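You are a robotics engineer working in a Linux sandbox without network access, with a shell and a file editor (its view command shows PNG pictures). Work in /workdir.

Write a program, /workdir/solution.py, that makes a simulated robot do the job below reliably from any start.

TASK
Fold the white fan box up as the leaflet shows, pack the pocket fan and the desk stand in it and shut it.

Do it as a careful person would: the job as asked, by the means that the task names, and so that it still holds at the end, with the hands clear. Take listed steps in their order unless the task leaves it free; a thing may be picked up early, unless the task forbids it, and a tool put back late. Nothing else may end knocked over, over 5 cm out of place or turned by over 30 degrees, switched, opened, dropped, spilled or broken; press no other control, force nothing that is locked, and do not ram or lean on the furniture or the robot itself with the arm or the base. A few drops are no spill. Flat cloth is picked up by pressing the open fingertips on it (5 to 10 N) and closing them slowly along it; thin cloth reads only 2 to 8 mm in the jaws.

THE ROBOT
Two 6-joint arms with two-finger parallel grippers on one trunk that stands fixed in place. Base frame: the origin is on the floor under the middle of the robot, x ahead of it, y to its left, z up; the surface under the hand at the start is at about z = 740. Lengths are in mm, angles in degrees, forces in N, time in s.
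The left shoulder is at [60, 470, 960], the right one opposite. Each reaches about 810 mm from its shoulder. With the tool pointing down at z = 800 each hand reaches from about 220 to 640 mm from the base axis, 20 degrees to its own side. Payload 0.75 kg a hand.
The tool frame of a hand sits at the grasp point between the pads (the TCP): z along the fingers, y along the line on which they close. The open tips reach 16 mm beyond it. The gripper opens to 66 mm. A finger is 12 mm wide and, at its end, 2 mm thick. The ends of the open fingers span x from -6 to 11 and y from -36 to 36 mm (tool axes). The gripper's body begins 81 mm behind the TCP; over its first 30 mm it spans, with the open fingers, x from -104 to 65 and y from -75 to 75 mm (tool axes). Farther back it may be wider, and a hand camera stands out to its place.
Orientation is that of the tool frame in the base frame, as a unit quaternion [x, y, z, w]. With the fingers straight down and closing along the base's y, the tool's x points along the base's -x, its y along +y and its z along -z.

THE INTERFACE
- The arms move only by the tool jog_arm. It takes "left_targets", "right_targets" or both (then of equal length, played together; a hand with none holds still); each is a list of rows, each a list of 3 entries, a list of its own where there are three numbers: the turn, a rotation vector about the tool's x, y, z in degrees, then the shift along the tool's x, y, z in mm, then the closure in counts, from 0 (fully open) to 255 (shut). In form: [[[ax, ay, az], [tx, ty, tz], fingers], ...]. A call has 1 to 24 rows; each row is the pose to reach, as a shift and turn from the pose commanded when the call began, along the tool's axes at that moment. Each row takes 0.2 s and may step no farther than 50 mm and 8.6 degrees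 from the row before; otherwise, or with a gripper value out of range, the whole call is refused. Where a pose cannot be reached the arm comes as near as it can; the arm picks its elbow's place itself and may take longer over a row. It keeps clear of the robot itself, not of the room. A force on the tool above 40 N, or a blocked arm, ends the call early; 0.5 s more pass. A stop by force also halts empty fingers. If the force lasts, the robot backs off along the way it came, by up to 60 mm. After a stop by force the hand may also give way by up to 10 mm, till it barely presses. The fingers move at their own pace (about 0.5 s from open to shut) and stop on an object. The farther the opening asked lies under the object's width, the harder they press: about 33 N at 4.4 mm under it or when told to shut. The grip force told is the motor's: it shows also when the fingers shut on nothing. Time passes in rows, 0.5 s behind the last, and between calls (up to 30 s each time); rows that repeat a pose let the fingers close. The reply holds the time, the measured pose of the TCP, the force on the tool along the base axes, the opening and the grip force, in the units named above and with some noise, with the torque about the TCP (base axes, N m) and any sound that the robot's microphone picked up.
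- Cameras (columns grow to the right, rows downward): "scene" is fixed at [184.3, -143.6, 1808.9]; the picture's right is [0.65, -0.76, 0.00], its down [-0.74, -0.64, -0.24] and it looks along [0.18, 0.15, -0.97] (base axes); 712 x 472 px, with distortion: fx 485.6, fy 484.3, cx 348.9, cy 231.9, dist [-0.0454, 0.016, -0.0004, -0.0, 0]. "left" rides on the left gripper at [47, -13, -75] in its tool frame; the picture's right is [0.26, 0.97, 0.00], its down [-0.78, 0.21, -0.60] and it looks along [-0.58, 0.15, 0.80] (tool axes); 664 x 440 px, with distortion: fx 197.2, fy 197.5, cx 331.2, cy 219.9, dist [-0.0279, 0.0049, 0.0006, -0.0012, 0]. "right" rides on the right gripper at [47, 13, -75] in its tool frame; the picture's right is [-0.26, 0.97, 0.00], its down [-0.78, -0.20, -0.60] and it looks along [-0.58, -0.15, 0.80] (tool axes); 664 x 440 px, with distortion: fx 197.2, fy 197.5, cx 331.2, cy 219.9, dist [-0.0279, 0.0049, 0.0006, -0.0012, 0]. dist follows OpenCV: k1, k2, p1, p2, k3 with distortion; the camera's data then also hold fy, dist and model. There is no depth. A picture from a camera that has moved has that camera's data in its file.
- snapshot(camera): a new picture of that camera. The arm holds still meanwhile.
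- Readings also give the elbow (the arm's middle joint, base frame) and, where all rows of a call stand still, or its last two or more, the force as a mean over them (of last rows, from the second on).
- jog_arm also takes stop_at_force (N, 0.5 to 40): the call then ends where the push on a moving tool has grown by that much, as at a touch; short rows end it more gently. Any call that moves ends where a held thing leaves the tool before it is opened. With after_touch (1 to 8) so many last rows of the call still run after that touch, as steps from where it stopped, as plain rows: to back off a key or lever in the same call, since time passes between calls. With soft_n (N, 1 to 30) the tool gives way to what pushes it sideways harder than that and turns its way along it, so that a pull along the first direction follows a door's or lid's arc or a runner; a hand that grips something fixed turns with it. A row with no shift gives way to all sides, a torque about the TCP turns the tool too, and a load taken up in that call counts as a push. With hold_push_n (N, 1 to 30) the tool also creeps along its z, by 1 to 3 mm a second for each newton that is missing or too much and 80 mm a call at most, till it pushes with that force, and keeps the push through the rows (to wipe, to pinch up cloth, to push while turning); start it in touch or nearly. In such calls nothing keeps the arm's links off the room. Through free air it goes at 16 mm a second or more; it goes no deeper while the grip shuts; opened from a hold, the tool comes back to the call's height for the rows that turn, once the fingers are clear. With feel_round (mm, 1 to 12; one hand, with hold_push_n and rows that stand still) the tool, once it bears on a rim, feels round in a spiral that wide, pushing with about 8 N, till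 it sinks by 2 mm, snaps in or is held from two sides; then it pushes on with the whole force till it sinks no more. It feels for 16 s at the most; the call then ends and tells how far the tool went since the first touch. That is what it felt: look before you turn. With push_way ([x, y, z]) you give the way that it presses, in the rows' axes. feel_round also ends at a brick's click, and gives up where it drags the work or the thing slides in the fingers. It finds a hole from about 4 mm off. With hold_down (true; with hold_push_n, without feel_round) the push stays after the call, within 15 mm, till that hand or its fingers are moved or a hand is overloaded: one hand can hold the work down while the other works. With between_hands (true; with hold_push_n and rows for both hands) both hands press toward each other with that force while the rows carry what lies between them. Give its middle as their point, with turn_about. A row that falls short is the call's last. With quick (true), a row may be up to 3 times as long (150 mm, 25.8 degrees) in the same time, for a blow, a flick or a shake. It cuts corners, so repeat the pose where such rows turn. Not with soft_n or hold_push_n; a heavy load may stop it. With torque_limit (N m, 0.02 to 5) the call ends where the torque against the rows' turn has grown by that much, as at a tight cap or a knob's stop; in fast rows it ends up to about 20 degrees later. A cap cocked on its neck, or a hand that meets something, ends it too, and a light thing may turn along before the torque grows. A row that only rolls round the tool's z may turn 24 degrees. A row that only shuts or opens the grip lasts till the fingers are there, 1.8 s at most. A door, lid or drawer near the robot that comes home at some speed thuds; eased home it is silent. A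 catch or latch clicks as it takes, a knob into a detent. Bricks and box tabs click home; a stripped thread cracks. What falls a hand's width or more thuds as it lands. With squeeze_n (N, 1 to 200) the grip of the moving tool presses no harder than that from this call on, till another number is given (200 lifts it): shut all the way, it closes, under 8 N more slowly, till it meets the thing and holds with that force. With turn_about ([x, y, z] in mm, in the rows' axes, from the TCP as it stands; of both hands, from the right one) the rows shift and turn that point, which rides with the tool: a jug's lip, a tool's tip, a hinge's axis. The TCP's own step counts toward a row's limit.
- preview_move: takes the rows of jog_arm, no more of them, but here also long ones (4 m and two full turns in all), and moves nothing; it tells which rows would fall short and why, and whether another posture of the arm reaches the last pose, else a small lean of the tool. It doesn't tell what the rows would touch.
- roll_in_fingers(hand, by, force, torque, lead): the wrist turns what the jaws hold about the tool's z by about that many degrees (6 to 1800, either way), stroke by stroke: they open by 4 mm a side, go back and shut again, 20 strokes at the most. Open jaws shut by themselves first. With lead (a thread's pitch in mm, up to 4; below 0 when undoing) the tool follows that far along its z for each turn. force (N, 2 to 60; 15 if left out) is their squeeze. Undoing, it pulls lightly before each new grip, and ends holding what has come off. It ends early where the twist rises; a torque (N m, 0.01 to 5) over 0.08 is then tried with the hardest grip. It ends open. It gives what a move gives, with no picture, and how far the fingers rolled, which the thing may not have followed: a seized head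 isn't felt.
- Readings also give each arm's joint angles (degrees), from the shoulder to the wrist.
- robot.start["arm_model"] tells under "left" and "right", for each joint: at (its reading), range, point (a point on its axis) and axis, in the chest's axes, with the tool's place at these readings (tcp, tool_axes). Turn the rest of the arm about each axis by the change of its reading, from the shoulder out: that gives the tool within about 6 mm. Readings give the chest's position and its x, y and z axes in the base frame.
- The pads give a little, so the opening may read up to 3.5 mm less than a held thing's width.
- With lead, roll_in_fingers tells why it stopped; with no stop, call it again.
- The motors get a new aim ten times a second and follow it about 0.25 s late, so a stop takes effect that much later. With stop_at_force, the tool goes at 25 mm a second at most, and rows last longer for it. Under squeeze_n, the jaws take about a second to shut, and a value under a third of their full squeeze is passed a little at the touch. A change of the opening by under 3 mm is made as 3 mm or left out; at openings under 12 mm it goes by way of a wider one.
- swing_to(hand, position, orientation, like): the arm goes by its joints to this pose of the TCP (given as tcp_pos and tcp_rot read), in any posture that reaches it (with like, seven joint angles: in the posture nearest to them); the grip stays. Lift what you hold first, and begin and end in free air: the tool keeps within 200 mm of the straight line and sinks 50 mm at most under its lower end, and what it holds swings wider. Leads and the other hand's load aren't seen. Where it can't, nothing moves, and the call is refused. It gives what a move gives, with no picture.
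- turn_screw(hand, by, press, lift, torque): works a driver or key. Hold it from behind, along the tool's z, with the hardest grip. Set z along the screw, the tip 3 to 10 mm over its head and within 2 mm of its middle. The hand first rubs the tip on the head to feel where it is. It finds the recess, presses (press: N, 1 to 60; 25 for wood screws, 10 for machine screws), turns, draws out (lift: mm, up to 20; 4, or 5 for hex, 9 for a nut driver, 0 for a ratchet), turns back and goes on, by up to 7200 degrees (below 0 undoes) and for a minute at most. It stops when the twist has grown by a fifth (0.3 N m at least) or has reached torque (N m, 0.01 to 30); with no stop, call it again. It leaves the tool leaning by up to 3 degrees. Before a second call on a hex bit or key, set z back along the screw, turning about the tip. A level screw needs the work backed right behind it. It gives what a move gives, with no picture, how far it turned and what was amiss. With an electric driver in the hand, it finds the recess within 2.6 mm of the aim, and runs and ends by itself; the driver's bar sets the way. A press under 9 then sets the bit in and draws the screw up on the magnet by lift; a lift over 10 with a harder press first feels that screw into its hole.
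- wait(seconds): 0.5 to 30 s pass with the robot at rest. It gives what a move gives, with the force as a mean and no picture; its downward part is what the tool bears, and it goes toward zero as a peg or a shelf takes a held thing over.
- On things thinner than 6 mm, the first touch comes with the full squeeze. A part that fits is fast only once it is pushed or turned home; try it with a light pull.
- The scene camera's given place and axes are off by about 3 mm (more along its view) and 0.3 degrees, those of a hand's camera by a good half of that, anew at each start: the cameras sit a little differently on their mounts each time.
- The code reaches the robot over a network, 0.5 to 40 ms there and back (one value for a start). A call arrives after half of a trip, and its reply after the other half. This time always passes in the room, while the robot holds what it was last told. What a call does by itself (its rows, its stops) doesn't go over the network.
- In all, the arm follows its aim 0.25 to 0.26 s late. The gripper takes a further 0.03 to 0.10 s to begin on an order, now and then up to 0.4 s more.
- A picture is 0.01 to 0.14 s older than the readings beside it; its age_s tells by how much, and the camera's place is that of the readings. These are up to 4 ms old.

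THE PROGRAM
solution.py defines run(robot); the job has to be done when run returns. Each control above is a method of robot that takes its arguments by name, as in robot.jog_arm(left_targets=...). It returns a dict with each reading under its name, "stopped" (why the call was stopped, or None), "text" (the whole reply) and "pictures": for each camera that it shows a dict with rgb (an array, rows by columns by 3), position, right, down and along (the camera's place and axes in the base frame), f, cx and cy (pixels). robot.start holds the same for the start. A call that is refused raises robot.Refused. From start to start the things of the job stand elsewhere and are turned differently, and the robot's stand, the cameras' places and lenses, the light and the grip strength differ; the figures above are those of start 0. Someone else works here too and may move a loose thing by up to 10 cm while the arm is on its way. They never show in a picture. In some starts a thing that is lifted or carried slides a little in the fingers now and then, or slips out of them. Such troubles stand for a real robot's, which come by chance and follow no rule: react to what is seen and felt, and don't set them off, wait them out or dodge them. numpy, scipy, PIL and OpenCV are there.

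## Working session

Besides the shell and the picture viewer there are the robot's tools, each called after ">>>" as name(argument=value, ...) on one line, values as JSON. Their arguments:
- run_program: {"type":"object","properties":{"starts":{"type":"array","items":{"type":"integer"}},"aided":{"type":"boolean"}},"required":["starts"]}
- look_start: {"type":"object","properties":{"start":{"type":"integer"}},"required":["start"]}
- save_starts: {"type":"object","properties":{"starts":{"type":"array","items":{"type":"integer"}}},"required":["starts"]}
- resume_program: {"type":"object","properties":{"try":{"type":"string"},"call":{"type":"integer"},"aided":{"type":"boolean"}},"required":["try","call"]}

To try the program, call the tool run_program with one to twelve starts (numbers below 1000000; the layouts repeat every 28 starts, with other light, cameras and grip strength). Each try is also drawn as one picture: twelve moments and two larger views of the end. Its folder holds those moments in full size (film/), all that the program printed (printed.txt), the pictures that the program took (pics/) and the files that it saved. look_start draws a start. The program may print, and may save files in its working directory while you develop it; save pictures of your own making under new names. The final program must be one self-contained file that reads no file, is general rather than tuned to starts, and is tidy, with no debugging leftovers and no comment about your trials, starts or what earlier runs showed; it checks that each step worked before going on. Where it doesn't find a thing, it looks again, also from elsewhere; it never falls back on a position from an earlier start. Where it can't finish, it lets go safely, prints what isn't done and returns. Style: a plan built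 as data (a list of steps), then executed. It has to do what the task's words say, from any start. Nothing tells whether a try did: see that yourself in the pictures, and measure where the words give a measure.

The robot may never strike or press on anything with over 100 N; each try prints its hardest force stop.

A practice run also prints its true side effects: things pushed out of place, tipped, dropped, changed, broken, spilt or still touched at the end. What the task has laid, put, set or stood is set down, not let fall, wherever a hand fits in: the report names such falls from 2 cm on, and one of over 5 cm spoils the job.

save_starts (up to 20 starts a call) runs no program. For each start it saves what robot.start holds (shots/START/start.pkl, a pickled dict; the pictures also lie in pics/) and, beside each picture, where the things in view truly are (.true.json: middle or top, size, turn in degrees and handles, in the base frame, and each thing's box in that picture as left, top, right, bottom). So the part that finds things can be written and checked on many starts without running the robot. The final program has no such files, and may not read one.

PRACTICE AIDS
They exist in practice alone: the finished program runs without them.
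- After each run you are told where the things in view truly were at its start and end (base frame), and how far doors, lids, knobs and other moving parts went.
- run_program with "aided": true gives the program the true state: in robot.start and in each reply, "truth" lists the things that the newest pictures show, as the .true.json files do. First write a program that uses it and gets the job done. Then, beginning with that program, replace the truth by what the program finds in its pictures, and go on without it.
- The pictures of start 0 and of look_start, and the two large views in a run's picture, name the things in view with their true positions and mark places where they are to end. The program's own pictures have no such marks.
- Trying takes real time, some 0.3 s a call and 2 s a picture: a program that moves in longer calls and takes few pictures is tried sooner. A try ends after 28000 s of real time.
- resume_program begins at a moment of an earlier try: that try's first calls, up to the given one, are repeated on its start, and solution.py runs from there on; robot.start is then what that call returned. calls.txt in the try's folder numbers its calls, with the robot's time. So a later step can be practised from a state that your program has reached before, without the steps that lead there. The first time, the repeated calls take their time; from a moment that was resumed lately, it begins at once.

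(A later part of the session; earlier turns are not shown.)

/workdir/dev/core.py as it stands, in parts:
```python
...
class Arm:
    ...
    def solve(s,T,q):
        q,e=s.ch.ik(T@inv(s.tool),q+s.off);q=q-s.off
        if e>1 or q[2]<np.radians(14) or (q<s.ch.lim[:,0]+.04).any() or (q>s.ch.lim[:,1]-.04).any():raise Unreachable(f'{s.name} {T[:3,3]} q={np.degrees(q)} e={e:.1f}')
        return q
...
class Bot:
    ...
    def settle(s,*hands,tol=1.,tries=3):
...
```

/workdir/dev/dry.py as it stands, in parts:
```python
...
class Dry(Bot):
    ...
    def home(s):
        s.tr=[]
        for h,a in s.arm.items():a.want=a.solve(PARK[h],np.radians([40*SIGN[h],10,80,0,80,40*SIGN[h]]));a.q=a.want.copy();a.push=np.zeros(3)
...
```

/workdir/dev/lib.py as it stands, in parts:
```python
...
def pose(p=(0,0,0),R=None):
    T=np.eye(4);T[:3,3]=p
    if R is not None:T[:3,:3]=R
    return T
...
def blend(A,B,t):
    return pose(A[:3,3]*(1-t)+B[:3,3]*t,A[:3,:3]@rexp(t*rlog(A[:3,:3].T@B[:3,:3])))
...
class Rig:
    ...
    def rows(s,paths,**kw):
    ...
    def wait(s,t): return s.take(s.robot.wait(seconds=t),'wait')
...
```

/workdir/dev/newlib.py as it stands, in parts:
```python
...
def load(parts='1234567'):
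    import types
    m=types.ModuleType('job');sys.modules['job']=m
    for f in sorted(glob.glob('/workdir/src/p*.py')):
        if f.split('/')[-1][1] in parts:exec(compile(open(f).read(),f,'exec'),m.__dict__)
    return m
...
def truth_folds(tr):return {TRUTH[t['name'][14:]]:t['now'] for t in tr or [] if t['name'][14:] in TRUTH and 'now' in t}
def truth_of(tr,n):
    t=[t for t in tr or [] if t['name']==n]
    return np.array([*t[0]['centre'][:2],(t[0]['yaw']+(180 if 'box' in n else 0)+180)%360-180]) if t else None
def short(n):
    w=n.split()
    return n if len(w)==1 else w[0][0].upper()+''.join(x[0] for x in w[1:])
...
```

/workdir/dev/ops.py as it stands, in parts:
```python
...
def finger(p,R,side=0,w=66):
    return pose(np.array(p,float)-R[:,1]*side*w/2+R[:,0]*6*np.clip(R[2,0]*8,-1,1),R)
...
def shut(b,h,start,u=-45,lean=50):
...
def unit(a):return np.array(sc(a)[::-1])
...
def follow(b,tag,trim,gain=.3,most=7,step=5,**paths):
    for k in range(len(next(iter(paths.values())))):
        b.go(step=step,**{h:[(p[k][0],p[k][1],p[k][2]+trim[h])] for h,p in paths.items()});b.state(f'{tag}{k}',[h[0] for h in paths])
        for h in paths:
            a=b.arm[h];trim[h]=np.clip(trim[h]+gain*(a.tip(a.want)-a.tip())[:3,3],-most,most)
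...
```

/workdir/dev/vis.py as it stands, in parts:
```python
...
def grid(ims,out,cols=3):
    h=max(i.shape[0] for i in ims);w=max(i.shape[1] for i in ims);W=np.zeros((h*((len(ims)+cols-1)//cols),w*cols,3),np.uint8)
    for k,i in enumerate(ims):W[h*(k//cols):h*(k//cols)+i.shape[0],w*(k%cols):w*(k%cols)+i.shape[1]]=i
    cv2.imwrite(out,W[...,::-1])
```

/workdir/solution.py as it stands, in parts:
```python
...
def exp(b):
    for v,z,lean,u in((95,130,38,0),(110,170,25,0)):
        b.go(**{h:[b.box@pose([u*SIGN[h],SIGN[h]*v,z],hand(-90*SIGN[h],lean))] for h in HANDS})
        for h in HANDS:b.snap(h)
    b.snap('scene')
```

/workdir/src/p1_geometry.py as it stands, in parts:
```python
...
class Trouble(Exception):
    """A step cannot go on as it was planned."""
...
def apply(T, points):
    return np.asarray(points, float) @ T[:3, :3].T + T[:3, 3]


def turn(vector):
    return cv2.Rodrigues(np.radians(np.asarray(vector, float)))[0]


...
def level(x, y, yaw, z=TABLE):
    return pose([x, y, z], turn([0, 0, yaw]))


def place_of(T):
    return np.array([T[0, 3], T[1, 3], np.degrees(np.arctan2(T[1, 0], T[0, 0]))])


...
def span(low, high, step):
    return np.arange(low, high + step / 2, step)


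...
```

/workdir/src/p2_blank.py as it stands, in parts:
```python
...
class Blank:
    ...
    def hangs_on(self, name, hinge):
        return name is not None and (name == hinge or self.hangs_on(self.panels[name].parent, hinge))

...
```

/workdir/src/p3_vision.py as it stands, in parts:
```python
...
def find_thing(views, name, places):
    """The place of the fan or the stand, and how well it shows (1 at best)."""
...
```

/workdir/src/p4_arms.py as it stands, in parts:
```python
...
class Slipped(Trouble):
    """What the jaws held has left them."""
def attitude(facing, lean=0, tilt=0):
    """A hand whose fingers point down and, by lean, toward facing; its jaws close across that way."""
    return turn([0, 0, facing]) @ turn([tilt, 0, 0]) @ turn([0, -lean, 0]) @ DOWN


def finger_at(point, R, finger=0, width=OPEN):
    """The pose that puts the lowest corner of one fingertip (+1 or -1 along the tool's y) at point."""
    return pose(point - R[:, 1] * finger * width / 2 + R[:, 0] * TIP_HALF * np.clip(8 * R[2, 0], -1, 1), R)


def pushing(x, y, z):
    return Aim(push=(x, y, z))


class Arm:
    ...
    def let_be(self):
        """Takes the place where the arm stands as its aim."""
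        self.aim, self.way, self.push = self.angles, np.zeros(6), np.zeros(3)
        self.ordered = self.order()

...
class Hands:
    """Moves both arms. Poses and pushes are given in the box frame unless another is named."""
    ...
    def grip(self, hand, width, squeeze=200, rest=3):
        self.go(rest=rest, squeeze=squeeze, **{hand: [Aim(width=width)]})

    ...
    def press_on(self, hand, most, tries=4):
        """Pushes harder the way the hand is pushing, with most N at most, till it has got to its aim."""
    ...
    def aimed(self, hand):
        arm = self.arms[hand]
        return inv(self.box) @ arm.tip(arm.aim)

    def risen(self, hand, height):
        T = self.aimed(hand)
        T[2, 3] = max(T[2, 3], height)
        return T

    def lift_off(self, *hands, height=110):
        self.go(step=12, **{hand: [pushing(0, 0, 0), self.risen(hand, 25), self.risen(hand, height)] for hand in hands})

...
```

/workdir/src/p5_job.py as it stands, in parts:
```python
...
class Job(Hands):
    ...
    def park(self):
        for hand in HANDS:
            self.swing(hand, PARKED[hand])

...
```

```bash
cd /workdir/src; cat > p6_handling.py <<'E'
# ---------------------------------------------------------------- holding and sliding the blank

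def hold(job, hand, u, v, lean=30, force=22, width=6, height=CARD):
    """Presses the card down with one hand's fingertips."""
    def at(z, lean):
        return finger_at((u, v, height + z), attitude(-90 * SIDE[hand], lean))

    lean = job.lean_for(hand, lean, partial(at, 0))
    job.go(**{hand: [at(110, lean)]})
    job.glance(hand)
    job.go(**{hand: [Aim(at(80, lean), width), at(25, lean)]})
    job.go(step=8, **{hand: [at(6, lean), at(0, lean), pushing(0, 0, -force / 2), pushing(0, 0, -force)]})


def slide(job, goal, force=10):
    """Slides the blank over the table to goal, under the fingertips of both hands."""
    spots = {'left': 10 if job.folds['inner'] > 7 else 150, 'right': -195}
    skew = np.tan(np.radians(np.clip(place_of(job.box)[2], -35, 35))) / 2

    def at(hand, z, lean):
        return finger_at((skew * spots[hand], spots[hand], CARD + z), attitude(-90 * SIDE[hand], lean))

    leans = {hand: max(job.lean_for(hand, 10, partial(at, hand, 0), frame) for frame in (job.box, goal)) for hand in HANDS}
    job.go(**{hand: [at(hand, 110, leans[hand])] for hand in HANDS})
    job.glance('left')
    job.go(**{hand: [Aim(at(hand, 80, leans[hand]), 20), at(hand, 25, leans[hand])] for hand in HANDS})
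    job.go(step=8, **{hand: [at(hand, 6, leans[hand]), at(hand, 0, leans[hand]), pushing(0, 0, -force / 2),
                             pushing(0, 0, -force)] for hand in HANDS})
    paths = {}
    for hand in HANDS:
        tips = [blend(job.box, goal, t) @ job.aimed(hand) for t in np.linspace(0, 1, 11)]
        pulls = [.8 * force * (B - A)[:2, 3] / max(np.linalg.norm((B - A)[:2, 3]), .6) for A, B in zip(tips, tips[1:])]
        paths[hand] = [Aim(T, None, (*pull, -force)) for T, pull in zip(tips[1:], pulls)]
    job.go(np.eye(4), step=12, rest=2, **paths)
    job.box = goal
    job.go(**{hand: [pushing(0, 0, -force)] for hand in HANDS})
    job.lift_off(*HANDS)


Station = namedtuple('Station', 'x yaw below above')


def station_place(job, station):
    """Where the box is to lie for a step: well on the table, in reach, and clear of the fan and the stand."""
    x = max(station.x, min(job.first_x - 95, 365))
    room = np.array([(u, v) for u in span(-120, 120, 20) for v in (-300, 80 if job.folds['front'] > 80 else 200)]
                    + [(u, v) for u in (-170, 170) for v in (-235, 125)])
    outlines = [apply(level(*job.places[name]), np.c_[THINGS[name].outline(0), np.zeros(len(THINGS[name].outline(0)))])
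                for name in THINGS if name not in job.packed]

    def cost(y):
        intrusion = 0
        for outline in outlines:
            hull = cv2.convexHull(apply(level(x, y, station.yaw), np.c_[room, 0 * room[:, 0]])[:, :2].astype(np.float32))
            intrusion += max(0, 12 + max(cv2.pointPolygonTest(hull, (p[0], p[1]), True) for p in outline))
        return intrusion + .1 * abs(y - 30)

    y = min(span(-40, 100, 5), key=cost)
    return np.array([x, y, station.yaw]), cost(job.box[1, 3]) - cost(y)


def bring_to(job, station):
    for leeway in (0, 3, 6, 15):
        place, crowding = station_place(job, station)
        dx, dy, dyaw = place_of(job.box) - place
        if -station.below - leeway <= dx <= station.above + leeway and abs(dyaw) < 4 + leeway / 2 \
                and abs(dy) < 25 + leeway and crowding < 8 + 2 * leeway:
            return
        slide(job, level(*place))
        job.survey()
    raise Trouble('the blank does not slide to its place')


# ---------------------------------------------------------------- bending a flat panel up

# A crease's frame has x outward along the flat panel; the hand faces along its y (way = 1) or against it.
Crease = namedtuple('Crease', 'place length hand way pinch bend holder rest_angle')
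Pinch = namedtuple('Pinch', 'along lean roll')
Bend = namedtuple('Bend', 'along lean ramp peak most dwell')
CREASES = {
    'far side': Crease((126.5, 0, 0), 53.2, 'left', -1, Pinch(35, 25, 30), Bend(35, 30, 6, 148, 10, 10), (-45, -17), 88),
    'near side': Crease((-126.5, 0, 180), 53.2, 'left', 1, Pinch(-45, 0, 30), Bend(-35, 15, 6, 148, 9, 10), (45, -17), 88),
    'inner': Crease((0, 123.9, 90), 51.6, 'left', -1, Pinch(30, 0, 30), Bend(-30, 5, 10, 90, 16, 4), (-30, -12, 38), 35),
    'far wing': Crease((122, -191, 0), 45, 'right', 1, Pinch(0, 15, 34), Bend(0, 15, 10, 172, 8, 4), (0, 0, 15), 97),
    'near wing': Crease((-122, -191, 180), 45, 'right', -1, Pinch(0, 15, 34), Bend(0, 15, 10, 172, 8, 4), (0, 0, 15), 97),
    'flap': Crease((0, -235.2, -90), 44.5, 'right', 1, Pinch(0, 15, 34), Bend(0, 15, 10, 100, 14, 4), (0, 0, 15), 53)}
SPRING_SET = .575


def pinch_up(job, crease):
    """Pinches a flat panel between its edge and a finger pressed on its neighbour, and rolls it up a little."""
    hand, arm, (along, lean, roll) = crease.hand, job.arms[crease.hand], crease.pinch

    def go(*aims, **options):
        job.go(job.box @ level(*crease.place, z=0), **options, **{hand: aims})

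    def at(tilt, x, z, width, lean):
        return finger_at((x, along, z), turn([0, tilt, 0]) @ attitude(90 * crease.way, lean), crease.way, width)

    x = crease.length + 6 - OPEN
    at = partial(at, lean=job.lean_for(hand, lean, partial(at, 0, x, 0, OPEN), job.box @ level(*crease.place, z=0)))
    go(Aim(at(2.5, x, 95, OPEN), OPEN))
    job.glance(hand)
    go(at(2.5, x, 25, OPEN))
    go(at(2.5, x, 10, OPEN), step=8)
    job.settle(hand)
    go(at(2.5, x, CARD, OPEN), pushing(0, 0, -6), step=3)
    go(Aim(None, crease.length + 1, (-3, 0, -6)), rest=3, squeeze=30)
    width = arm.width
    x = (inv(job.box @ level(*crease.place, z=0)) @ arm.tip())[0, 3] - width / 2
    try:
        go(Aim(at(2.5, x, CARD, width), None, (0, 0, -12)), pushing(0, 0, -20))
        job.grip(hand, crease.length - 8, squeeze=14)
        go(*[Aim(at(tilt, x, CARD, width), None, (-2, 0, -20)) for tilt in (-8, -roll)], swing=4)
        job.wait(2)
        go(at(-.75 * roll, x, CARD, width), at(-roll / 2, x, CARD, width), pushing(0, 0, 0), step=6, swing=5)
    except Slipped:
        pass
    go(*[Aim(at(-roll / 2, x - 8, 6, OPEN), OPEN, (0, 0, 0))] * 3, at(-roll / 2, x - 8, 25, OPEN), at(0, x - 8, 70, OPEN),
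       step=4, squeeze=200)


def bend_over(job, crease, angle, peak):
    """Bends a panel that stands at angle on to peak with the outer finger, and keeps it there a while."""
    hand, length, (along, lean, ramp, _, most, dwell) = crease.hand, crease.length, crease.bend

    def go(*aims, **options):
        job.go(job.box @ level(*crease.place, z=0), **options, **{hand: aims})

    def at(x, z, lean):
        return finger_at((x, along, z), turn([0, ramp, 0]) @ attitude(90 * crease.way, lean), -crease.way)

    def under(angle, force=2.5, depth=15):
        (c, s), pad = unit(angle), unit(85 - ramp)
        if angle < 85 - ramp:
            edge = np.array([length * c + HALF * s, HALF + length * s - HALF * c])
            point = edge - pad * min(depth, (edge[1] - 2) / pad[1])
        else:
            point = (length - depth) * c + HALF * s, HALF + (length - depth) * s - HALF * c
        push = -s - np.interp(angle, [35, 65], [2.8, 0]), 0, c * np.interp(angle, [30, 60], [.3, 1])
        return Aim(at(*point), None, force * np.array(push))

    at = partial(at, lean=job.lean_for(hand, lean, partial(at, length + 10, 0), job.box @ level(*crease.place, z=0)))
    outside, low, first = (length + 10, 2.5, 8) if angle < 55 else (length * unit(angle)[0] + 28, length - 15, 66)
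    go(Aim(at(outside, 95), OPEN))
    job.glance(hand)
    go(at(outside, low + 18))
    go(at(outside, low), step=6)
    go(*[under(a) for a in span(first, 66, 6)], step=5)
    go(*[under(a) for a in np.linspace(66, peak, 11)], step=8, rest=1)
    job.press_on(hand, most, 2)
    for _ in range(dwell // 2):
        job.press_on(hand, most, 1)
        job.wait(1.3)
    clear = max(22, length * unit(SPRING_SET * peak - 15)[0] + 12)
    go(*[under(a, 0) for a in np.linspace(peak, 75, 7)], at(clear, length - 15), at(clear, length + 30), step=14)


def fold_panel(job, name):
    crease = CREASES[name]
    hold(job, OTHER[crease.hand], *crease.holder)
    if job.folds[name] < 7:
        pinch_up(job, crease)
        job.folds[name] = 13
        job.survey([name], [crease.hand], behind=270)
        if job.folds[name] < 7:
            raise Trouble(f'the {name} did not come up from the table')
    peak = job.peaks.get(name, crease.bend.peak)
    if name in job.peaks and job.folds[name] > crease.rest_angle / 2:
        peak = min(peak + (crease.rest_angle - job.folds[name]) / SPRING_SET, peak + 20, 176)
    bend_over(job, crease, job.folds[name], peak)
    job.peaks[name], job.folds[name] = peak, crease.rest_angle
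    job.lift_off(OTHER[crease.hand])


# ---------------------------------------------------------------- the ears and the side walls

def fold_ear(job, name, peak=147, radius=43, height=17):
    """Swings an ear of a standing side wall inward with the corner of the outer finger."""
    su, sv = 1 if 'far' in name else -1, 1 if 'front' in name else -1
    hand = 'left' if sv > 0 else 'right'

    def at(angle, lean, z=height, off=HALF, force=0):
        (c, s), width = unit(angle), np.interp(angle, [-30, 0, 45], [OPEN, 44, 34])
        R = attitude(-sv * (90 - su * np.interp(angle, [70, 155], [0, 55])), lean)
        point = np.array([su * (127.5 - radius * s + off * c), sv * (60.7 + radius * c + off * s), z])
        return Aim(pose(point - R[:, 1] * su * sv * width / 2 + R[:, 0] * TIP_HALF, R), width,
                   (-su * c * force, -sv * s * force, 0))

    first = int(np.clip(job.folds[name] - 3, -33, -15))
    hold(job, OTHER[hand], -45 * su, -17 * sv)
    at = partial(at, lean=job.lean_for(hand, 22, lambda lean: at(45, lean).pose))
    job.go(**{hand: [at(first, z=110, off=16)]})
    job.glance(hand)
    job.go(**{hand: [at(first, z=68, off=16)]})
    job.go(step=12, **{hand: [at(first, off=16)]})
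    peak += 6 * job.attempt
    job.go(step=7, **{hand: [at(a, force=1.5 * (a > 0)) for a in (*range(first, peak - 8, 15), peak)]})
    job.press_on(hand, 8)
    job.wait(3)
    job.go(step=12, **{hand: [at(a) for a in (135, 120, 100, 80)] + [at(75, off=12), at(75, z=90, off=12)]})
    job.folds[name] = 85
    job.go(**{hand: [pose([0, 130 * sv, 150], attitude(-90 * sv, 27))]})
    job.lift_off(OTHER[hand])


def square_side(job, name):
    """Pushes a side wall upright again, as folding its ears leaves it leaning outward."""
    su = 1 if 'far' in name else -1

    def at(u, z, lean):
        return Aim(finger_at((su * u, 35, z), attitude(-90, lean), su, 60), 60)

    hold(job, 'right', -45 * su, -17)
    at = partial(at, lean=job.lean_for('left', 30, lambda lean: at(150, 40, lean).pose))
    job.go(left=[at(150, 100)])
    job.glance('left')
    job.go(step=10, left=[at(150, 39)])
    job.go(step=4, rest=3, left=[at(123 - 2 * job.attempt, 39)])
    job.go(step=8, left=[at(145, 39), at(145, 90)])
    job.folds[name] = 89
    job.go(left=[pose([0, 130, 150], attitude(-90, 27))])
    job.lift_off('right')


# ---------------------------------------------------------------- the rolled front wall

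RIM_V, RIM_Z = 60.8, 55.9


def on_inner(front, rim, inner, r):
    """(v, z) of the point on the inner wall's under side that is r from its crease, and the way it bends."""
    angle = front + rim + inner
    point = (64.1, HALF) + 53.1 * unit(front) + 6.7 * unit(front + rim) + r * unit(angle) + HALF * unit(angle - 90)
    return point, angle


def inner_edge(job):
    return on_inner(job.folds['front'], job.folds['rim'], job.folds['inner'], 54.6)[0]


def raise_front(job, u=30):
    """Bends the front wall up against the ears with the outer finger under the creased inner wall."""
    def at(v, z, push=(0, 0)):
        return Aim(finger_at((u, v, z), attitude(0, 5, -27), 1), OPEN, np.r_[0, push])

    def under(front):
        point, angle = on_inner(front, 5, 72, 10)
        return at(*point, np.interp(front, [0, 30, 90], [11, 9, 8]) * unit(angle + 75))

    hold(job, 'right', *CREASES['inner'].holder)
    v, z = inner_edge(job)
    job.go(left=[at(v + 12, 110)])
    job.glance('left')
    job.go(step=12, left=[at(v + 12, z + 5), at(v + 4, z - 8), at(140, 10), at(130, 10)])
    job.follow(5, left=[under(front) for front in (0, 8, 16, 26, 38, 50, 62, 74, 84, 90)])
    job.go(step=10, left=[under(front)._replace(push=(0, 0, 0)) for front in (75, 60, 48)] + [at(125, 55), at(135, 115)])
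    job.folds['front'] = 45
    job.lift_off('right')


def roll_front(job, u=30):
    """Rolls the inner wall over the ears, pinches it against the front wall and presses its tabs home."""
    def at(v, z, push=(0, 0), width=OPEN):
        return Aim(finger_at((u, v, z), attitude(0, 5), -1, width), width, np.r_[0, push])

    def rolling(front, rim, inner, force):
        (v, z), angle = on_inner(front, rim, inner, 36)
        return at(v + 2 * unit(angle)[1], z, force * unit(angle + 75))

    def closing(rim, inner, force):
        (v, z), angle = on_inner(90, rim, inner, 42)
        return at(v, z, force * unit(angle + 75), min(OPEN, 76 - v))

    hold(job, 'right', *CREASES['inner'].holder)
    outside = max(inner_edge(job)[0] + 18, 130)
    job.go(left=[at(outside, 125)])
    job.glance('left')
    job.go(left=[at(outside, 75)])
    job.follow(4, 6, left=[rolling(*k) for k in ((46, 2, 34, 1), (60, 3, 40, 2), (75, 5, 48, 3), (90, 7, 56, 4),
                                                  (92, 9, 68, 5), (92, 10, 80, 6), (92, 15, 92, 6), (92, 25, 100, 6))])
    path = [closing(*k) for k in ((13, 120, 6), (13, 132, 7), (18, 136, 12), (30, 132, 16), (42, 128, 19), (52, 125, 21))]
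    held = job.aimed('right')
    job.follow(4, left=path, right=[Aim(held, None, np.array([0, -.7 * aim.push[1], -22])) for aim in path])
    job.grip('left', 0, squeeze=28, rest=7)
    job.arms['left'].aim = job.arms['left'].angles
    job.go(rest=6, squeeze=13, left=[pushing(0, 0, 0)], right=[pushing(0, 0, -10)])
    if not 5 < job.arms['left'].width < 14:
        raise Trouble('the inner wall is not pinched against the front wall')
    job.folds.update(front=90, rim=58, inner=121)
    press_tabs_home(job)


def press_tabs_home(job):
    """With the left hand pinching the rolled wall, presses on its top, at last with both hands."""
    def right_at(z, v=59.5):
        return Aim(pose([-65, v, z], attitude(90, 18, -20)), 0)

    def press(*forces):
        for right, left in forces:
            job.go(rest=3, right=[pushing(0, 0, -right)], left=[pushing(0, 0, -left)])

    clicks = job.clicks
    job.lift_off('right', height=80)
    job.go(right=[right_at(95, -10)._replace(width=OPEN)])
    job.glance('right')
    job.go(right=[right_at(80, -10), right_at(76)])
    job.go(step=6, right=[right_at(66), right_at(59)])
    for forces in ((10, 8), (18, 16), (25, 22), (30, 27), (30, 27), (30, 27)):
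        if job.clicks < clicks + 2:
            press(forces)
    job.go(left=[pushing(0, 0, 0)])
    job.grip('left', 30)
    job.go(step=12, left=[job.risen('left', 70), Aim(pose([55, RIM_V, 70], attitude(0, 5)), 0)], rest=2)
    job.go(step=5, left=[pose([55, RIM_V, RIM_Z], attitude(0, 5))])
    press((25, 12), (28, 22), (30, 28), (30, 28))
    job.lift_off(*HANDS)
    job.folds.update(rim=88, inner=92)


# ---------------------------------------------------------------- packing

# The hand, where it grips along the thing and how high, the width there, and the thing's u in the box.
Packing = namedtuple('Packing', 'hand grip_at height width u')
PACKING = {'fan': Packing('left', 12, 6, 30, 28), 'stand': Packing('right', 0, 5, 46, -86)}
PACKED_V = -7


def take(job, name):
    """Grips a thing that lies on the table; returns the hand's pose in the thing's frame."""
    (hand, grip_at, height, width, _), arm = PACKING[name], job.arms[PACKING[name].hand]
    job.locate(name, hand)
    for z in (110, 110, 110, 45):
        place = job.places[name]
        facing = wrap(place[2] + 20, 90) - 20 if name == 'fan' else 20
        lean = job.lean_for(hand, 15, lambda a: pose([grip_at, 0, height], attitude(facing - place[2], a)), level(*place))
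        grasp = pose([grip_at, 0, height], attitude(facing - place[2], lean))
        job.go(level(*place), **{hand: [Aim(pose([0, 0, z]) @ grasp, OPEN)]})
        near = place + grid(span(-130, 130, 10), span(-130, 130, 10), THINGS[name].turns)
        score, job.places[name] = find_thing([job.snap(hand)], name, near)
        if score < .5:
            raise Trouble(f'the {name} is no longer where it was')
        if np.abs(job.places[name] - place)[:2].max() < 12:
            break
    grasp = pose([grip_at, 0, height], attitude(facing - job.places[name][2], lean))
    job.go(level(*job.places[name]), **{hand: [pose([0, 0, 40]) @ grasp]})
    job.go(level(*job.places[name]), step=10, **{hand: [grasp]})
    job.grip(hand, 0, squeeze=25, rest=7)
    if abs(arm.width - width + 1.5) > 5:
        raise Trouble(f'the {name} is not between the fingers')
    return grasp


def pack(job, name):
    (hand, _, _, width, u), arm = PACKING[name], job.arms[PACKING[name].hand]
    job.go(np.eye(4), step=45, **{OTHER[hand]: [PARKED[OTHER[hand]]]})
    grasp = take(job, name)
    yaw = 180 * (grasp[0, 0] > 0) if name == 'fan' else -place_of(grasp)[2] + 180
    goal = level(u, PACKED_V, yaw, CARD) @ grasp
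    job.go(step=15, **{hand: [job.risen(hand, 85)]})
    job.go(step=20, **{hand: [pose([0, 0, 75]) @ goal]})
    if arm.width < width - 8:
        raise Slipped(f'the {name} has slipped out')
    job.glance(hand)
    job.go(step=8, **{hand: [pose([0, 0, 1]) @ goal, pushing(0, 0, -4)]})
    job.go(rest=3, squeeze=200, **{hand: [Aim(None, width + 12, (0, 0, 0))]})
    job.go(step=15, **{hand: [pose([0, 0, 80]) @ goal]})
    job.packed.add(name)


# ---------------------------------------------------------------- shutting

def on_lid(back, lid, r, depth):
    """(v, z) of the point r along the lid from its crease and depth toward its inside, and that inward way."""
    inward = unit(90 - back - lid)
    return (-64.1, HALF) + 52.9 * unit(180 - back) + r * unit(180 - back - lid) + depth * inward, inward


def hold_rim(job):
    hold(job, 'left', -10, RIM_V + 1, lean=50, force=18, width=30, height=RIM_Z - 1)


def raise_back(job, peak=65):
    """Takes the near wing and lifts the lid by it, so that the back wall stays bent a little."""
    def at(back, depth=15, width=None, force=0):
        point, inward = on_lid(back, 0, 46 + (depth - 15) * min(1, 55 / depth) - 3, depth)
        lean = job.folds['near wing'] - 90
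        R = turn([-back, 0, 0]) @ turn([0, lean, 0]) @ attitude(90, 35)
        return Aim(pose([-122 + depth * np.tan(np.radians(lean)), *point], R), width, (0, *(force * inward)))

    hold_rim(job)
    back = job.folds['back']
    job.go(right=[at(back, 110, OPEN)])
    job.glance('right')
    job.go(right=[at(back, 55, 28)])
    job.go(step=8, right=[at(back, 15)])
    job.grip('right', 0, squeeze=25, rest=5)
    job.go(step=8, swing=4, rest=2, right=[at(a, force=2.5) for a in span(back + 5, peak + 5 * job.attempt, 5)])
    job.wait(8)
    job.go(step=10, right=[at(a) for a in np.linspace(peak, .55 * peak, 4)])
    job.grip('right', 28)
    job.go(step=15, right=[at(.55 * peak, 55), at(.55 * peak, 90)])
    job.folds['back'] = 25
    job.go(step=12, left=[pushing(0, 0, 0), job.risen('left', 120)])


def behind_lid(back, lid, r, push=(0, 0), lean=55):
    """The right hand's fingertips on the outside of the lid; under its end while it is still low."""
    R = attitude(90, lean)
    if back + lid < 58:
        point = on_lid(back, lid, 119.6, -HALF)[0] + 30 * unit(lean - 103) + 9.4 * R[1:, 0]
    else:
        point = on_lid(back, lid, r, -HALF - TIP_HALF * abs(unit(180 - back - lid - lean)[1]))[0]
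    return Aim(pose([-10, *point], R), 40, np.r_[0, push])


def before_flap(opening, flap, force=0, off=0, lean=45):
    """The left hand's fingertips on the flap of a lid that stands open by an angle."""
    way = opening - flap
    out = HALF + 1 + off + TIP_HALF * abs(unit(way + lean)[1])
    point = on_lid(90, 90 - opening, 118.2, 0)[0] + 30 * unit(way) + out * unit(way + 90)
    return Aim(pose([-10, *point], attitude(-90, lean)), 40, np.array([0, -force, 0]))


def shut_lid(job):
    """Pushes the back wall up and the lid over, bends the flap in behind the front wall and presses the lid down."""
    def left_at(v, z):
        return pose([-10, v, z], attitude(-90, 50))

    back, lid, flap = (job.folds[name] for name in ('back', 'lid', 'flap'))
    hold_rim(job)
    start = behind_lid(back, lid, 82).pose
    job.go(right=[Aim(pose([0, v, z]) @ start, 40) for v, z in ((-70, 150), (-70, 0), (-12, 0))])
    job.go(step=10, right=[behind_lid(a, lid, np.interp(a + lid, [58, 90], [82, 55]), (2, 0)) for a in np.linspace(back, 90, 9)])
    job.go(step=8, right=[behind_lid(90, a, 55, 4.3 * unit(-a)) for a in np.linspace(max(lid, 8), 50, 6)])
    job.go(step=12, left=[pushing(0, 0, 0), left_at(75, 68), left_at(105, 95), left_at(105, 140), before_flap(40, flap, off=18)])
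    stages = [(40, flap), (40, 70), (40, 82), (40, 94), (39, 104), (38, 112), (36, 114), (32, 114), (28, 113), (24, 111),
              (20, 109), (16, 107)]
    forces = [np.clip(6 * (bent - flap), 0, 260) / 28 * unit(bent - opening)[1] for opening, bent in stages]
    job.follow(7, left=[before_flap(*stage, force) for stage, force in zip(stages, forces)],
               right=[behind_lid(90, 90 - stage[0], 55, (1.5 + .7 * force, -3.5)) for stage, force in zip(stages, forces)])
    job.go(step=5, left=[pushing(0, 0, 0), left_at(75, 70), left_at(110, 100)], right=[pushing(0, 0, -5)])
    job.go(step=4, right=[behind_lid(90, 92, 55, (0, -8), 45)])
    job.go(rest=3, right=[pushing(0, 0, -18)])
    job.lift_off('right', height=150)
    job.folds.update(back=89, lid=93, flap=86)
    job.wait(5)


E
cat > p7_plan.py <<'E'
# ---------------------------------------------------------------- the plan

FAR, NEAR = Station(335, -8, 15, 12), Station(416, -8, 4, 12)
MIDDLE, TURNED = Station(385, -8, 10, 14), Station(388, 8, 6, 16)

# wanted: the range that each hinge is to end in; a step is tried again till they do, and may at last miss by slack.
Step = namedtuple('Step', 'what action station wanted slack', defaults=(None, {}, 0))


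def ear_step(name):
    return Step(f'fold the {name} in', partial(fold_ear, name=name), MIDDLE, {name: (78, 100)}, 8)


def panel_step(what, name, station, low, high, slack):
    return Step(what, partial(fold_panel, name=name), station, {name: (low, high)}, slack)


PLAN = [
    Step('find the blank, the fan and the stand', get_bearings),
    panel_step('fold the far side up', 'far side', FAR, 85, 100, 4),
    panel_step('fold the near side up', 'near side', NEAR, 85, 100, 4),
    *[ear_step(f'{end} {wall} ear') for wall in ('front', 'back') for end in ('far', 'near')],
    *[Step(f'square the {name}', partial(square_side, name=name), MIDDLE, {name: (87, 100)}, 4)
      for name in ('far side', 'near side')],
    panel_step('crease the inner wall', 'inner', MIDDLE, 27, 60, 5),
    Step('fold the front wall up', raise_front, MIDDLE, {'front': (35, 100)}, 5),
    Step('roll the inner wall over till its tabs click', roll_front, MIDDLE, {'front': (83, 97), 'inner': (80, 110)}),
    panel_step('fold the far wing in', 'far wing', MIDDLE, 89, 110, 3),
    panel_step('fold the near wing in', 'near wing', TURNED, 89, 110, 3),
    panel_step('crease the flap', 'flap', TURNED, 46, 75, 6),
    Step('pack the fan', partial(pack, name='fan'), TURNED),
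    Step('pack the stand', partial(pack, name='stand')),
    Step('lift the back wall', raise_back, None, {'back': (16, 100)}, 4),
    Step('shut the lid', shut_lid, None, {'back': (80, 100), 'lid': (84, 105)})]
TRIES = 4


def let_go(job):
    """Takes the load off both hands, opens them, lifts them clear and parks them."""
    for hand in HANDS:
        for move in (lambda: job.go(**{hand: [pushing(0, 0, 0)]}),
                     lambda: job.grip(hand, min(job.arms[hand].width + 15, OPEN)),
                     lambda: job.lift_off(hand, height=170),
                     lambda: job.swing(hand, PARKED[hand])):
            try:
                move()
            except Trouble:
                pass


def as_wanted(job, step, slack=0):
    return all(low - slack <= job.folds[name] <= high + slack for name, (low, high) in step.wanted.items())


def carry_out(job, step):
    """Does a step and looks at the outcome, again if need be; returns what is amiss in the end."""
    amiss, behind = None, 270 if any(BLANK.hangs_on(name, 'back') for name in step.wanted) else 110
    for job.attempt in range(TRIES):
        try:
            if amiss and job.calibrated:
                job.survey(list(step.wanted), behind=behind)
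            if step.wanted and as_wanted(job, step):
                return None
            if step.station:
                bring_to(job, step.station)
            step.action(job)
            job.survey(list(step.wanted), behind=behind)
            if as_wanted(job, step, step.slack * (job.attempt > 1)):
                return None
            amiss = ', '.join(f'the {name} stands at {job.folds[name]:.0f} degrees' for name in step.wanted)
        except Trouble as trouble:
            amiss = str(trouble)
            let_go(job)
    return amiss


def run(robot):
    job = Job(robot)
    for number, step in enumerate(PLAN):
        amiss = carry_out(job, step)
        if amiss:
            print(f'Could not {step.what}: {amiss}.')
            print('Not done: ' + '; '.join(later.what for later in PLAN[number:]) + '.')
            break
    else:
        print('The box is folded, packed and shut.')
    let_go(job)
E
cat > /workdir/dev/harness.py <<'E'
"""Dev wrapper: runs src/p*.py with logging, saved states and pictures."""
import sys,os,traceback;sys.path.insert(0,'/workdir/dev')
from newlib import *
class Proxy:
    def __init__(s,robot,n=0):
        s.robot=robot;s.start=robot.start;s.Refused=robot.Refused;s.n=n;s.out=open('out.txt','a',buffering=1);s.job=None;s.truth={};s.seen={};s.log=[];s.tags=[]
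        s.note(robot.start)
    def say(s,*a):print(s.n,*a,file=s.out)
    def note(s,r):
        for t in r.get('truth') or []:s.truth[t['name']]=t
    def __getattr__(s,k):
        def f(**a):
            try:r=getattr(s.robot,k)(**a)
            except s.Refused as e:s.say('!! refused',k,str(e)[:200]);raise
            s.n+=1;s.note(r);s.last=r
            for l in r['text'].split('\n'):
                if not l.startswith(('left_','right_','time','chest','left joints','right joints','taken','stops so')) and l.strip():s.say('>>',l[:200])
            return r
        return f
    def tline(s):
        tr=list(s.truth.values());o=[];b=s.truth.get('white fan box')
        if not b:return ''
        o.append('| %d,%d,%d,%d'%(*b['centre'],truth_of(tr,'white fan box')[2])+(f" tilt{b['tilt']}" if b['tilt'] else ''))
        for n,a in truth_folds(tr).items():
            if abs(a-s.seen.get(n,0))>=1.5:o.append(f'{short(n)}={a:.0f}');s.seen[n]=a
        for n in('pocket fan','desk stand'):
            if n in s.truth:
                c=np.array(s.truth[n]['centre'])
                if np.abs(c-s.seen.get(n,0)).max()>3:o.append(f"{n.split()[1]}@{c.astype(int)}{s.truth[n]['yaw']:.0f}"+(f" tilt{s.truth[n]['tilt']}" if s.truth[n]['tilt'] else ''));s.seen[n]=c
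        return ' '.join(o)
def instrument(m,P):
    f=lambda x,p=0:','.join(f'{v:.{p}f}' for v in x)
    def where():
        st=[x for x in traceback.extract_stack() if '/src/p' in x.filename and x.filename.split('/')[-1][1] in '567' and x.name not in('go','press','<lambda>','<listcomp>')]
        return f'{st[-1].name}:{st[-1].lineno}' if st else ''
    call=m.Hands.call
    def call2(s,control,**a):
        r=call(s,control,**a)
        if control!='snapshot':
            I=m.inv(s.box);hs=[h for h in m.HANDS if h+'_targets' in a or a.get('hand')==h]
            P.say('.',where(),*[f"{h[0]}:{f((I@s.arms[h].tip())[:3,3],1)} e{f(-I[:3,:3]@s.arms[h].lag(),1)} w{s.arms[h].width:.0f} p{f(I[:3,:3]@s.arms[h].push)} F{f(I[:3,:3]@r[h+'_ft_force'])}" for h in hs],P.tline())
        return r
    m.Hands.call=call2
    snap=m.Job.snap
    def snap2(s,c):
        v=snap(s,c);p=dict(v.picture);p['rgb']=cv2.imencode('.png',p['rgb'])[1]
        os.makedirs('shots',exist_ok=True)
        pickle.dump(dict(n=P.n,cam=c,pic=p,eye=v.eye,cast=np.median(s.casts[c],0),box=s.box,folds=dict(s.folds),truth=list(P.truth.values()),where=where(),angles={h:a.angles for h,a in s.arms.items()},places=dict(s.places)),open(f'shots/{P.n:04d}.pkl','wb'))
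        return v
    m.Job.snap=snap2
    def fits(name):
        g=getattr(m,name)
        def h(*a,**k):
            r=g(*a,**k);P.fit=r;return r
        setattr(m,name,h)
    fits('fit_card')
    def wrap(name):
        g=getattr(m.Job,name)
        def h(s,*a,**k):
            B=s.box
            try:return g(s,*a,**k)
            finally:
                tr=list(P.truth.values());tb=truth_of(tr,'white fan box');tf=truth_folds(tr);ch=a[0] if name=='survey' and a else []
                P.say(name,a[0] if name!='survey' else '',f(m.place_of(s.box),1),'d',f(m.place_of(m.inv(B)@s.box),1),f'n{P.fit.found} s{P.fit.share:.2f}','err '+f(m.place_of(s.box)-tb,1) if tb is not None else '',
                      *([f"{short(n)}{'*'*(n in ch)}={v:.0f}"+(f'/{tf[n]:.0f}' if n in tf else '') for n,v in s.folds.items() if n in ch or abs(v-tf.get(n,v))>3] if name=='survey' else []))
        setattr(m.Job,name,h)
    wrap('survey');wrap('glance')
    ft=m.find_thing
    def ft2(v,n,p):
        r=ft(v,n,p);t=truth_of(list(P.truth.values()),{'fan':'pocket fan','stand':'desk stand'}[n]);P.say('find',n,len(v),f'{r[0]:.2f}',f(r[1]),'' if t is None else 'true '+f(t));return r
    m.find_thing=ft2
    cal=m.Job.calibrate
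    def cal2(s,x):
        r=cal(s,x);P.say('cal',r,*[f(a.offsets,1) for a in s.arms.values()]);return r
    m.Job.calibrate=cal2
    ti=m.Trouble.__init__
    def ti2(s,*a):
        ti(s,*a)
        if not any(x.name=='reaches' for x in traceback.extract_stack()):P.say('!! trouble',where(),*a)
    m.Trouble.__init__=ti2
def main(robot,resume=None,first=0,last=99,exp=None):
    m=load();n=0
    os.system('cat /workdir/src/p*.py > program.py')
    if resume:
        st=pickle.load(open(glob.glob(f'/workdir/runs/{resume}*/state{first}.pkl')[0],'rb'));n=st['n']
    P=Proxy(robot,n);instrument(m,P)
    if resume:job=m.Job.__new__(m.Job);job.__dict__.update(st['job']);job.robot=P;P.truth={**st['truth'],**P.truth}
    else:job=m.Job(P)
    def keep(k):pickle.dump(dict(n=P.n,truth=P.truth,job={a:b for a,b in job.__dict__.items() if a!='robot'}),open(f'state{k}.pkl','wb'))
    try:
        if exp:return exp(m,job,P)
        for k,step in list(enumerate(m.PLAN))[first:last+1]:
            keep(k);P.say(f'== {k} {step.what}');amiss=m.carry_out(job,step)
            if amiss:P.say('!! FAILED',amiss);break
        else:keep(k+1);P.say('== DONE')
        if last==99:m.let_go(job)
    except Exception:P.say('!! CRASH',traceback.format_exc()[-900:])
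E
cat > /workdir/dev/dry2.py <<'E'
import sys;sys.path.insert(0,'/workdir/dev')
from newlib import *
m=load()
class R:
    start=pickle.load(open('/workdir/shots/21/start.pkl','rb'))
class Dry(m.Job):
    def call(s,c,**a):
        for x in s.arms.values():x.angles=x.aim;x.width=66*(1-x.closure/255) if x.closure<250 else s.held
        return dict(stopped=None,text='')
    def play(s,rows,**o):
        for h,r in rows.items():
            a=s.arms[h];a.ordered,a.closure=r[-1]
            for T,c in r:
                t=m.apply(T,[0,0,16.5])
                if t[2]<790:s.minx=min(s.minx,t[0])
            s.mine=min(s.mine,a.aim[2])
        s.call('')
    def swing(s,h,T):a=s.arms[h];a.angles=a.solve(T,a.angles);a.let_be()
    def glance(s,h):pass
    def locate(s,*a):pass
    def snap(s,c):return None
    def survey(s,changed=(),hands=m.HANDS,behind=110):
        s.go(step=40,**{h:[s.risen(h,150),m.Aim(m.pose([0,110 if h=='left' else -behind,170],m.attitude(-90*m.SIDE[h],27)),66)] for h in hands})
    def lean_for(s,h,least,*a):
        l=super().lean_for(h,least,*a);s.extra=max(s.extra,l-least);return l
if __name__=='__main__':
  for y in map(float,sys.argv[1:]):
    j=Dry(R());j.places={'fan':np.array([450,350,30.]),'stand':np.array([400,-350,0.])};m.find_thing=lambda v,n,p:(1,j.places[n]);o=[];j.park()
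    for k,st in enumerate(m.PLAN[1:],1):
        if st.station:j.box=m.level(st.station.x+(8 if st.station is not m.NEAR else 0),y,st.station.yaw)
        j.minx=999;j.mine=99;j.extra=0;j.held={11:9,15:29,16:45}.get(k,2)
        try:j.survey();st.action(j);o.append(f'{k}:x{j.minx:.0f}e{j.mine:.0f}'+(f'+{j.extra:.0f}' if j.extra else ''))
        except m.Trouble as t:o.append(f'{k}:{t}');j.park()
    print(y,*o)
E
cd /workdir; ulimit -v 2500000; export OMP_NUM_THREADS=1; time timeout 550 python3 dev/dry2.py -40 30 100
```

```text
-40.0 1:the left arm cannot reach [499. -29. 760.] 2:x265e54 3:the left arm cannot reach [533.  44. 765.] 4:x282e65 5:x342e78 6:x254e52 7:x338e41+20 8:x279e81 9:x353e54 10:x353e65 11:x323e22 12:the left arm cannot reach [456.  13. 870.] 13:x275e46 14:x386e46 15:the left arm cannot reach [437. -41. 824.] 16:x314e93 17:x304e81 18:x371e93
30.0 1:x289e42 2:x264e63 3:x338e53 4:x281e70 5:x342e58 6:x254e70 7:x338e48 8:x278e70 9:x353e77 10:x353e83 11:x323e57 12:x380e64 13:x275e72 14:x385e72 15:x439e56 16:x314e73 17:x304e56 18:x370e82
100.0 1:x290e62 2:x264e44+5 3:x339e65 4:x280e44 5:the right arm cannot reach [469.  66. 755.] 6:x254e39 7:x339e65 8:x277e44 9:x353e71 10:x353e71 11:the right arm cannot reach [337. 168. 816.] 12:x379e47 13:x275e66 14:x384e66 15:x439e66 16:x315e42 17:the right arm cannot reach [291. -15. 832.] 18:x371e63
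real	0m12.851s
user	0m11.079s
sys	0m0.297s
```

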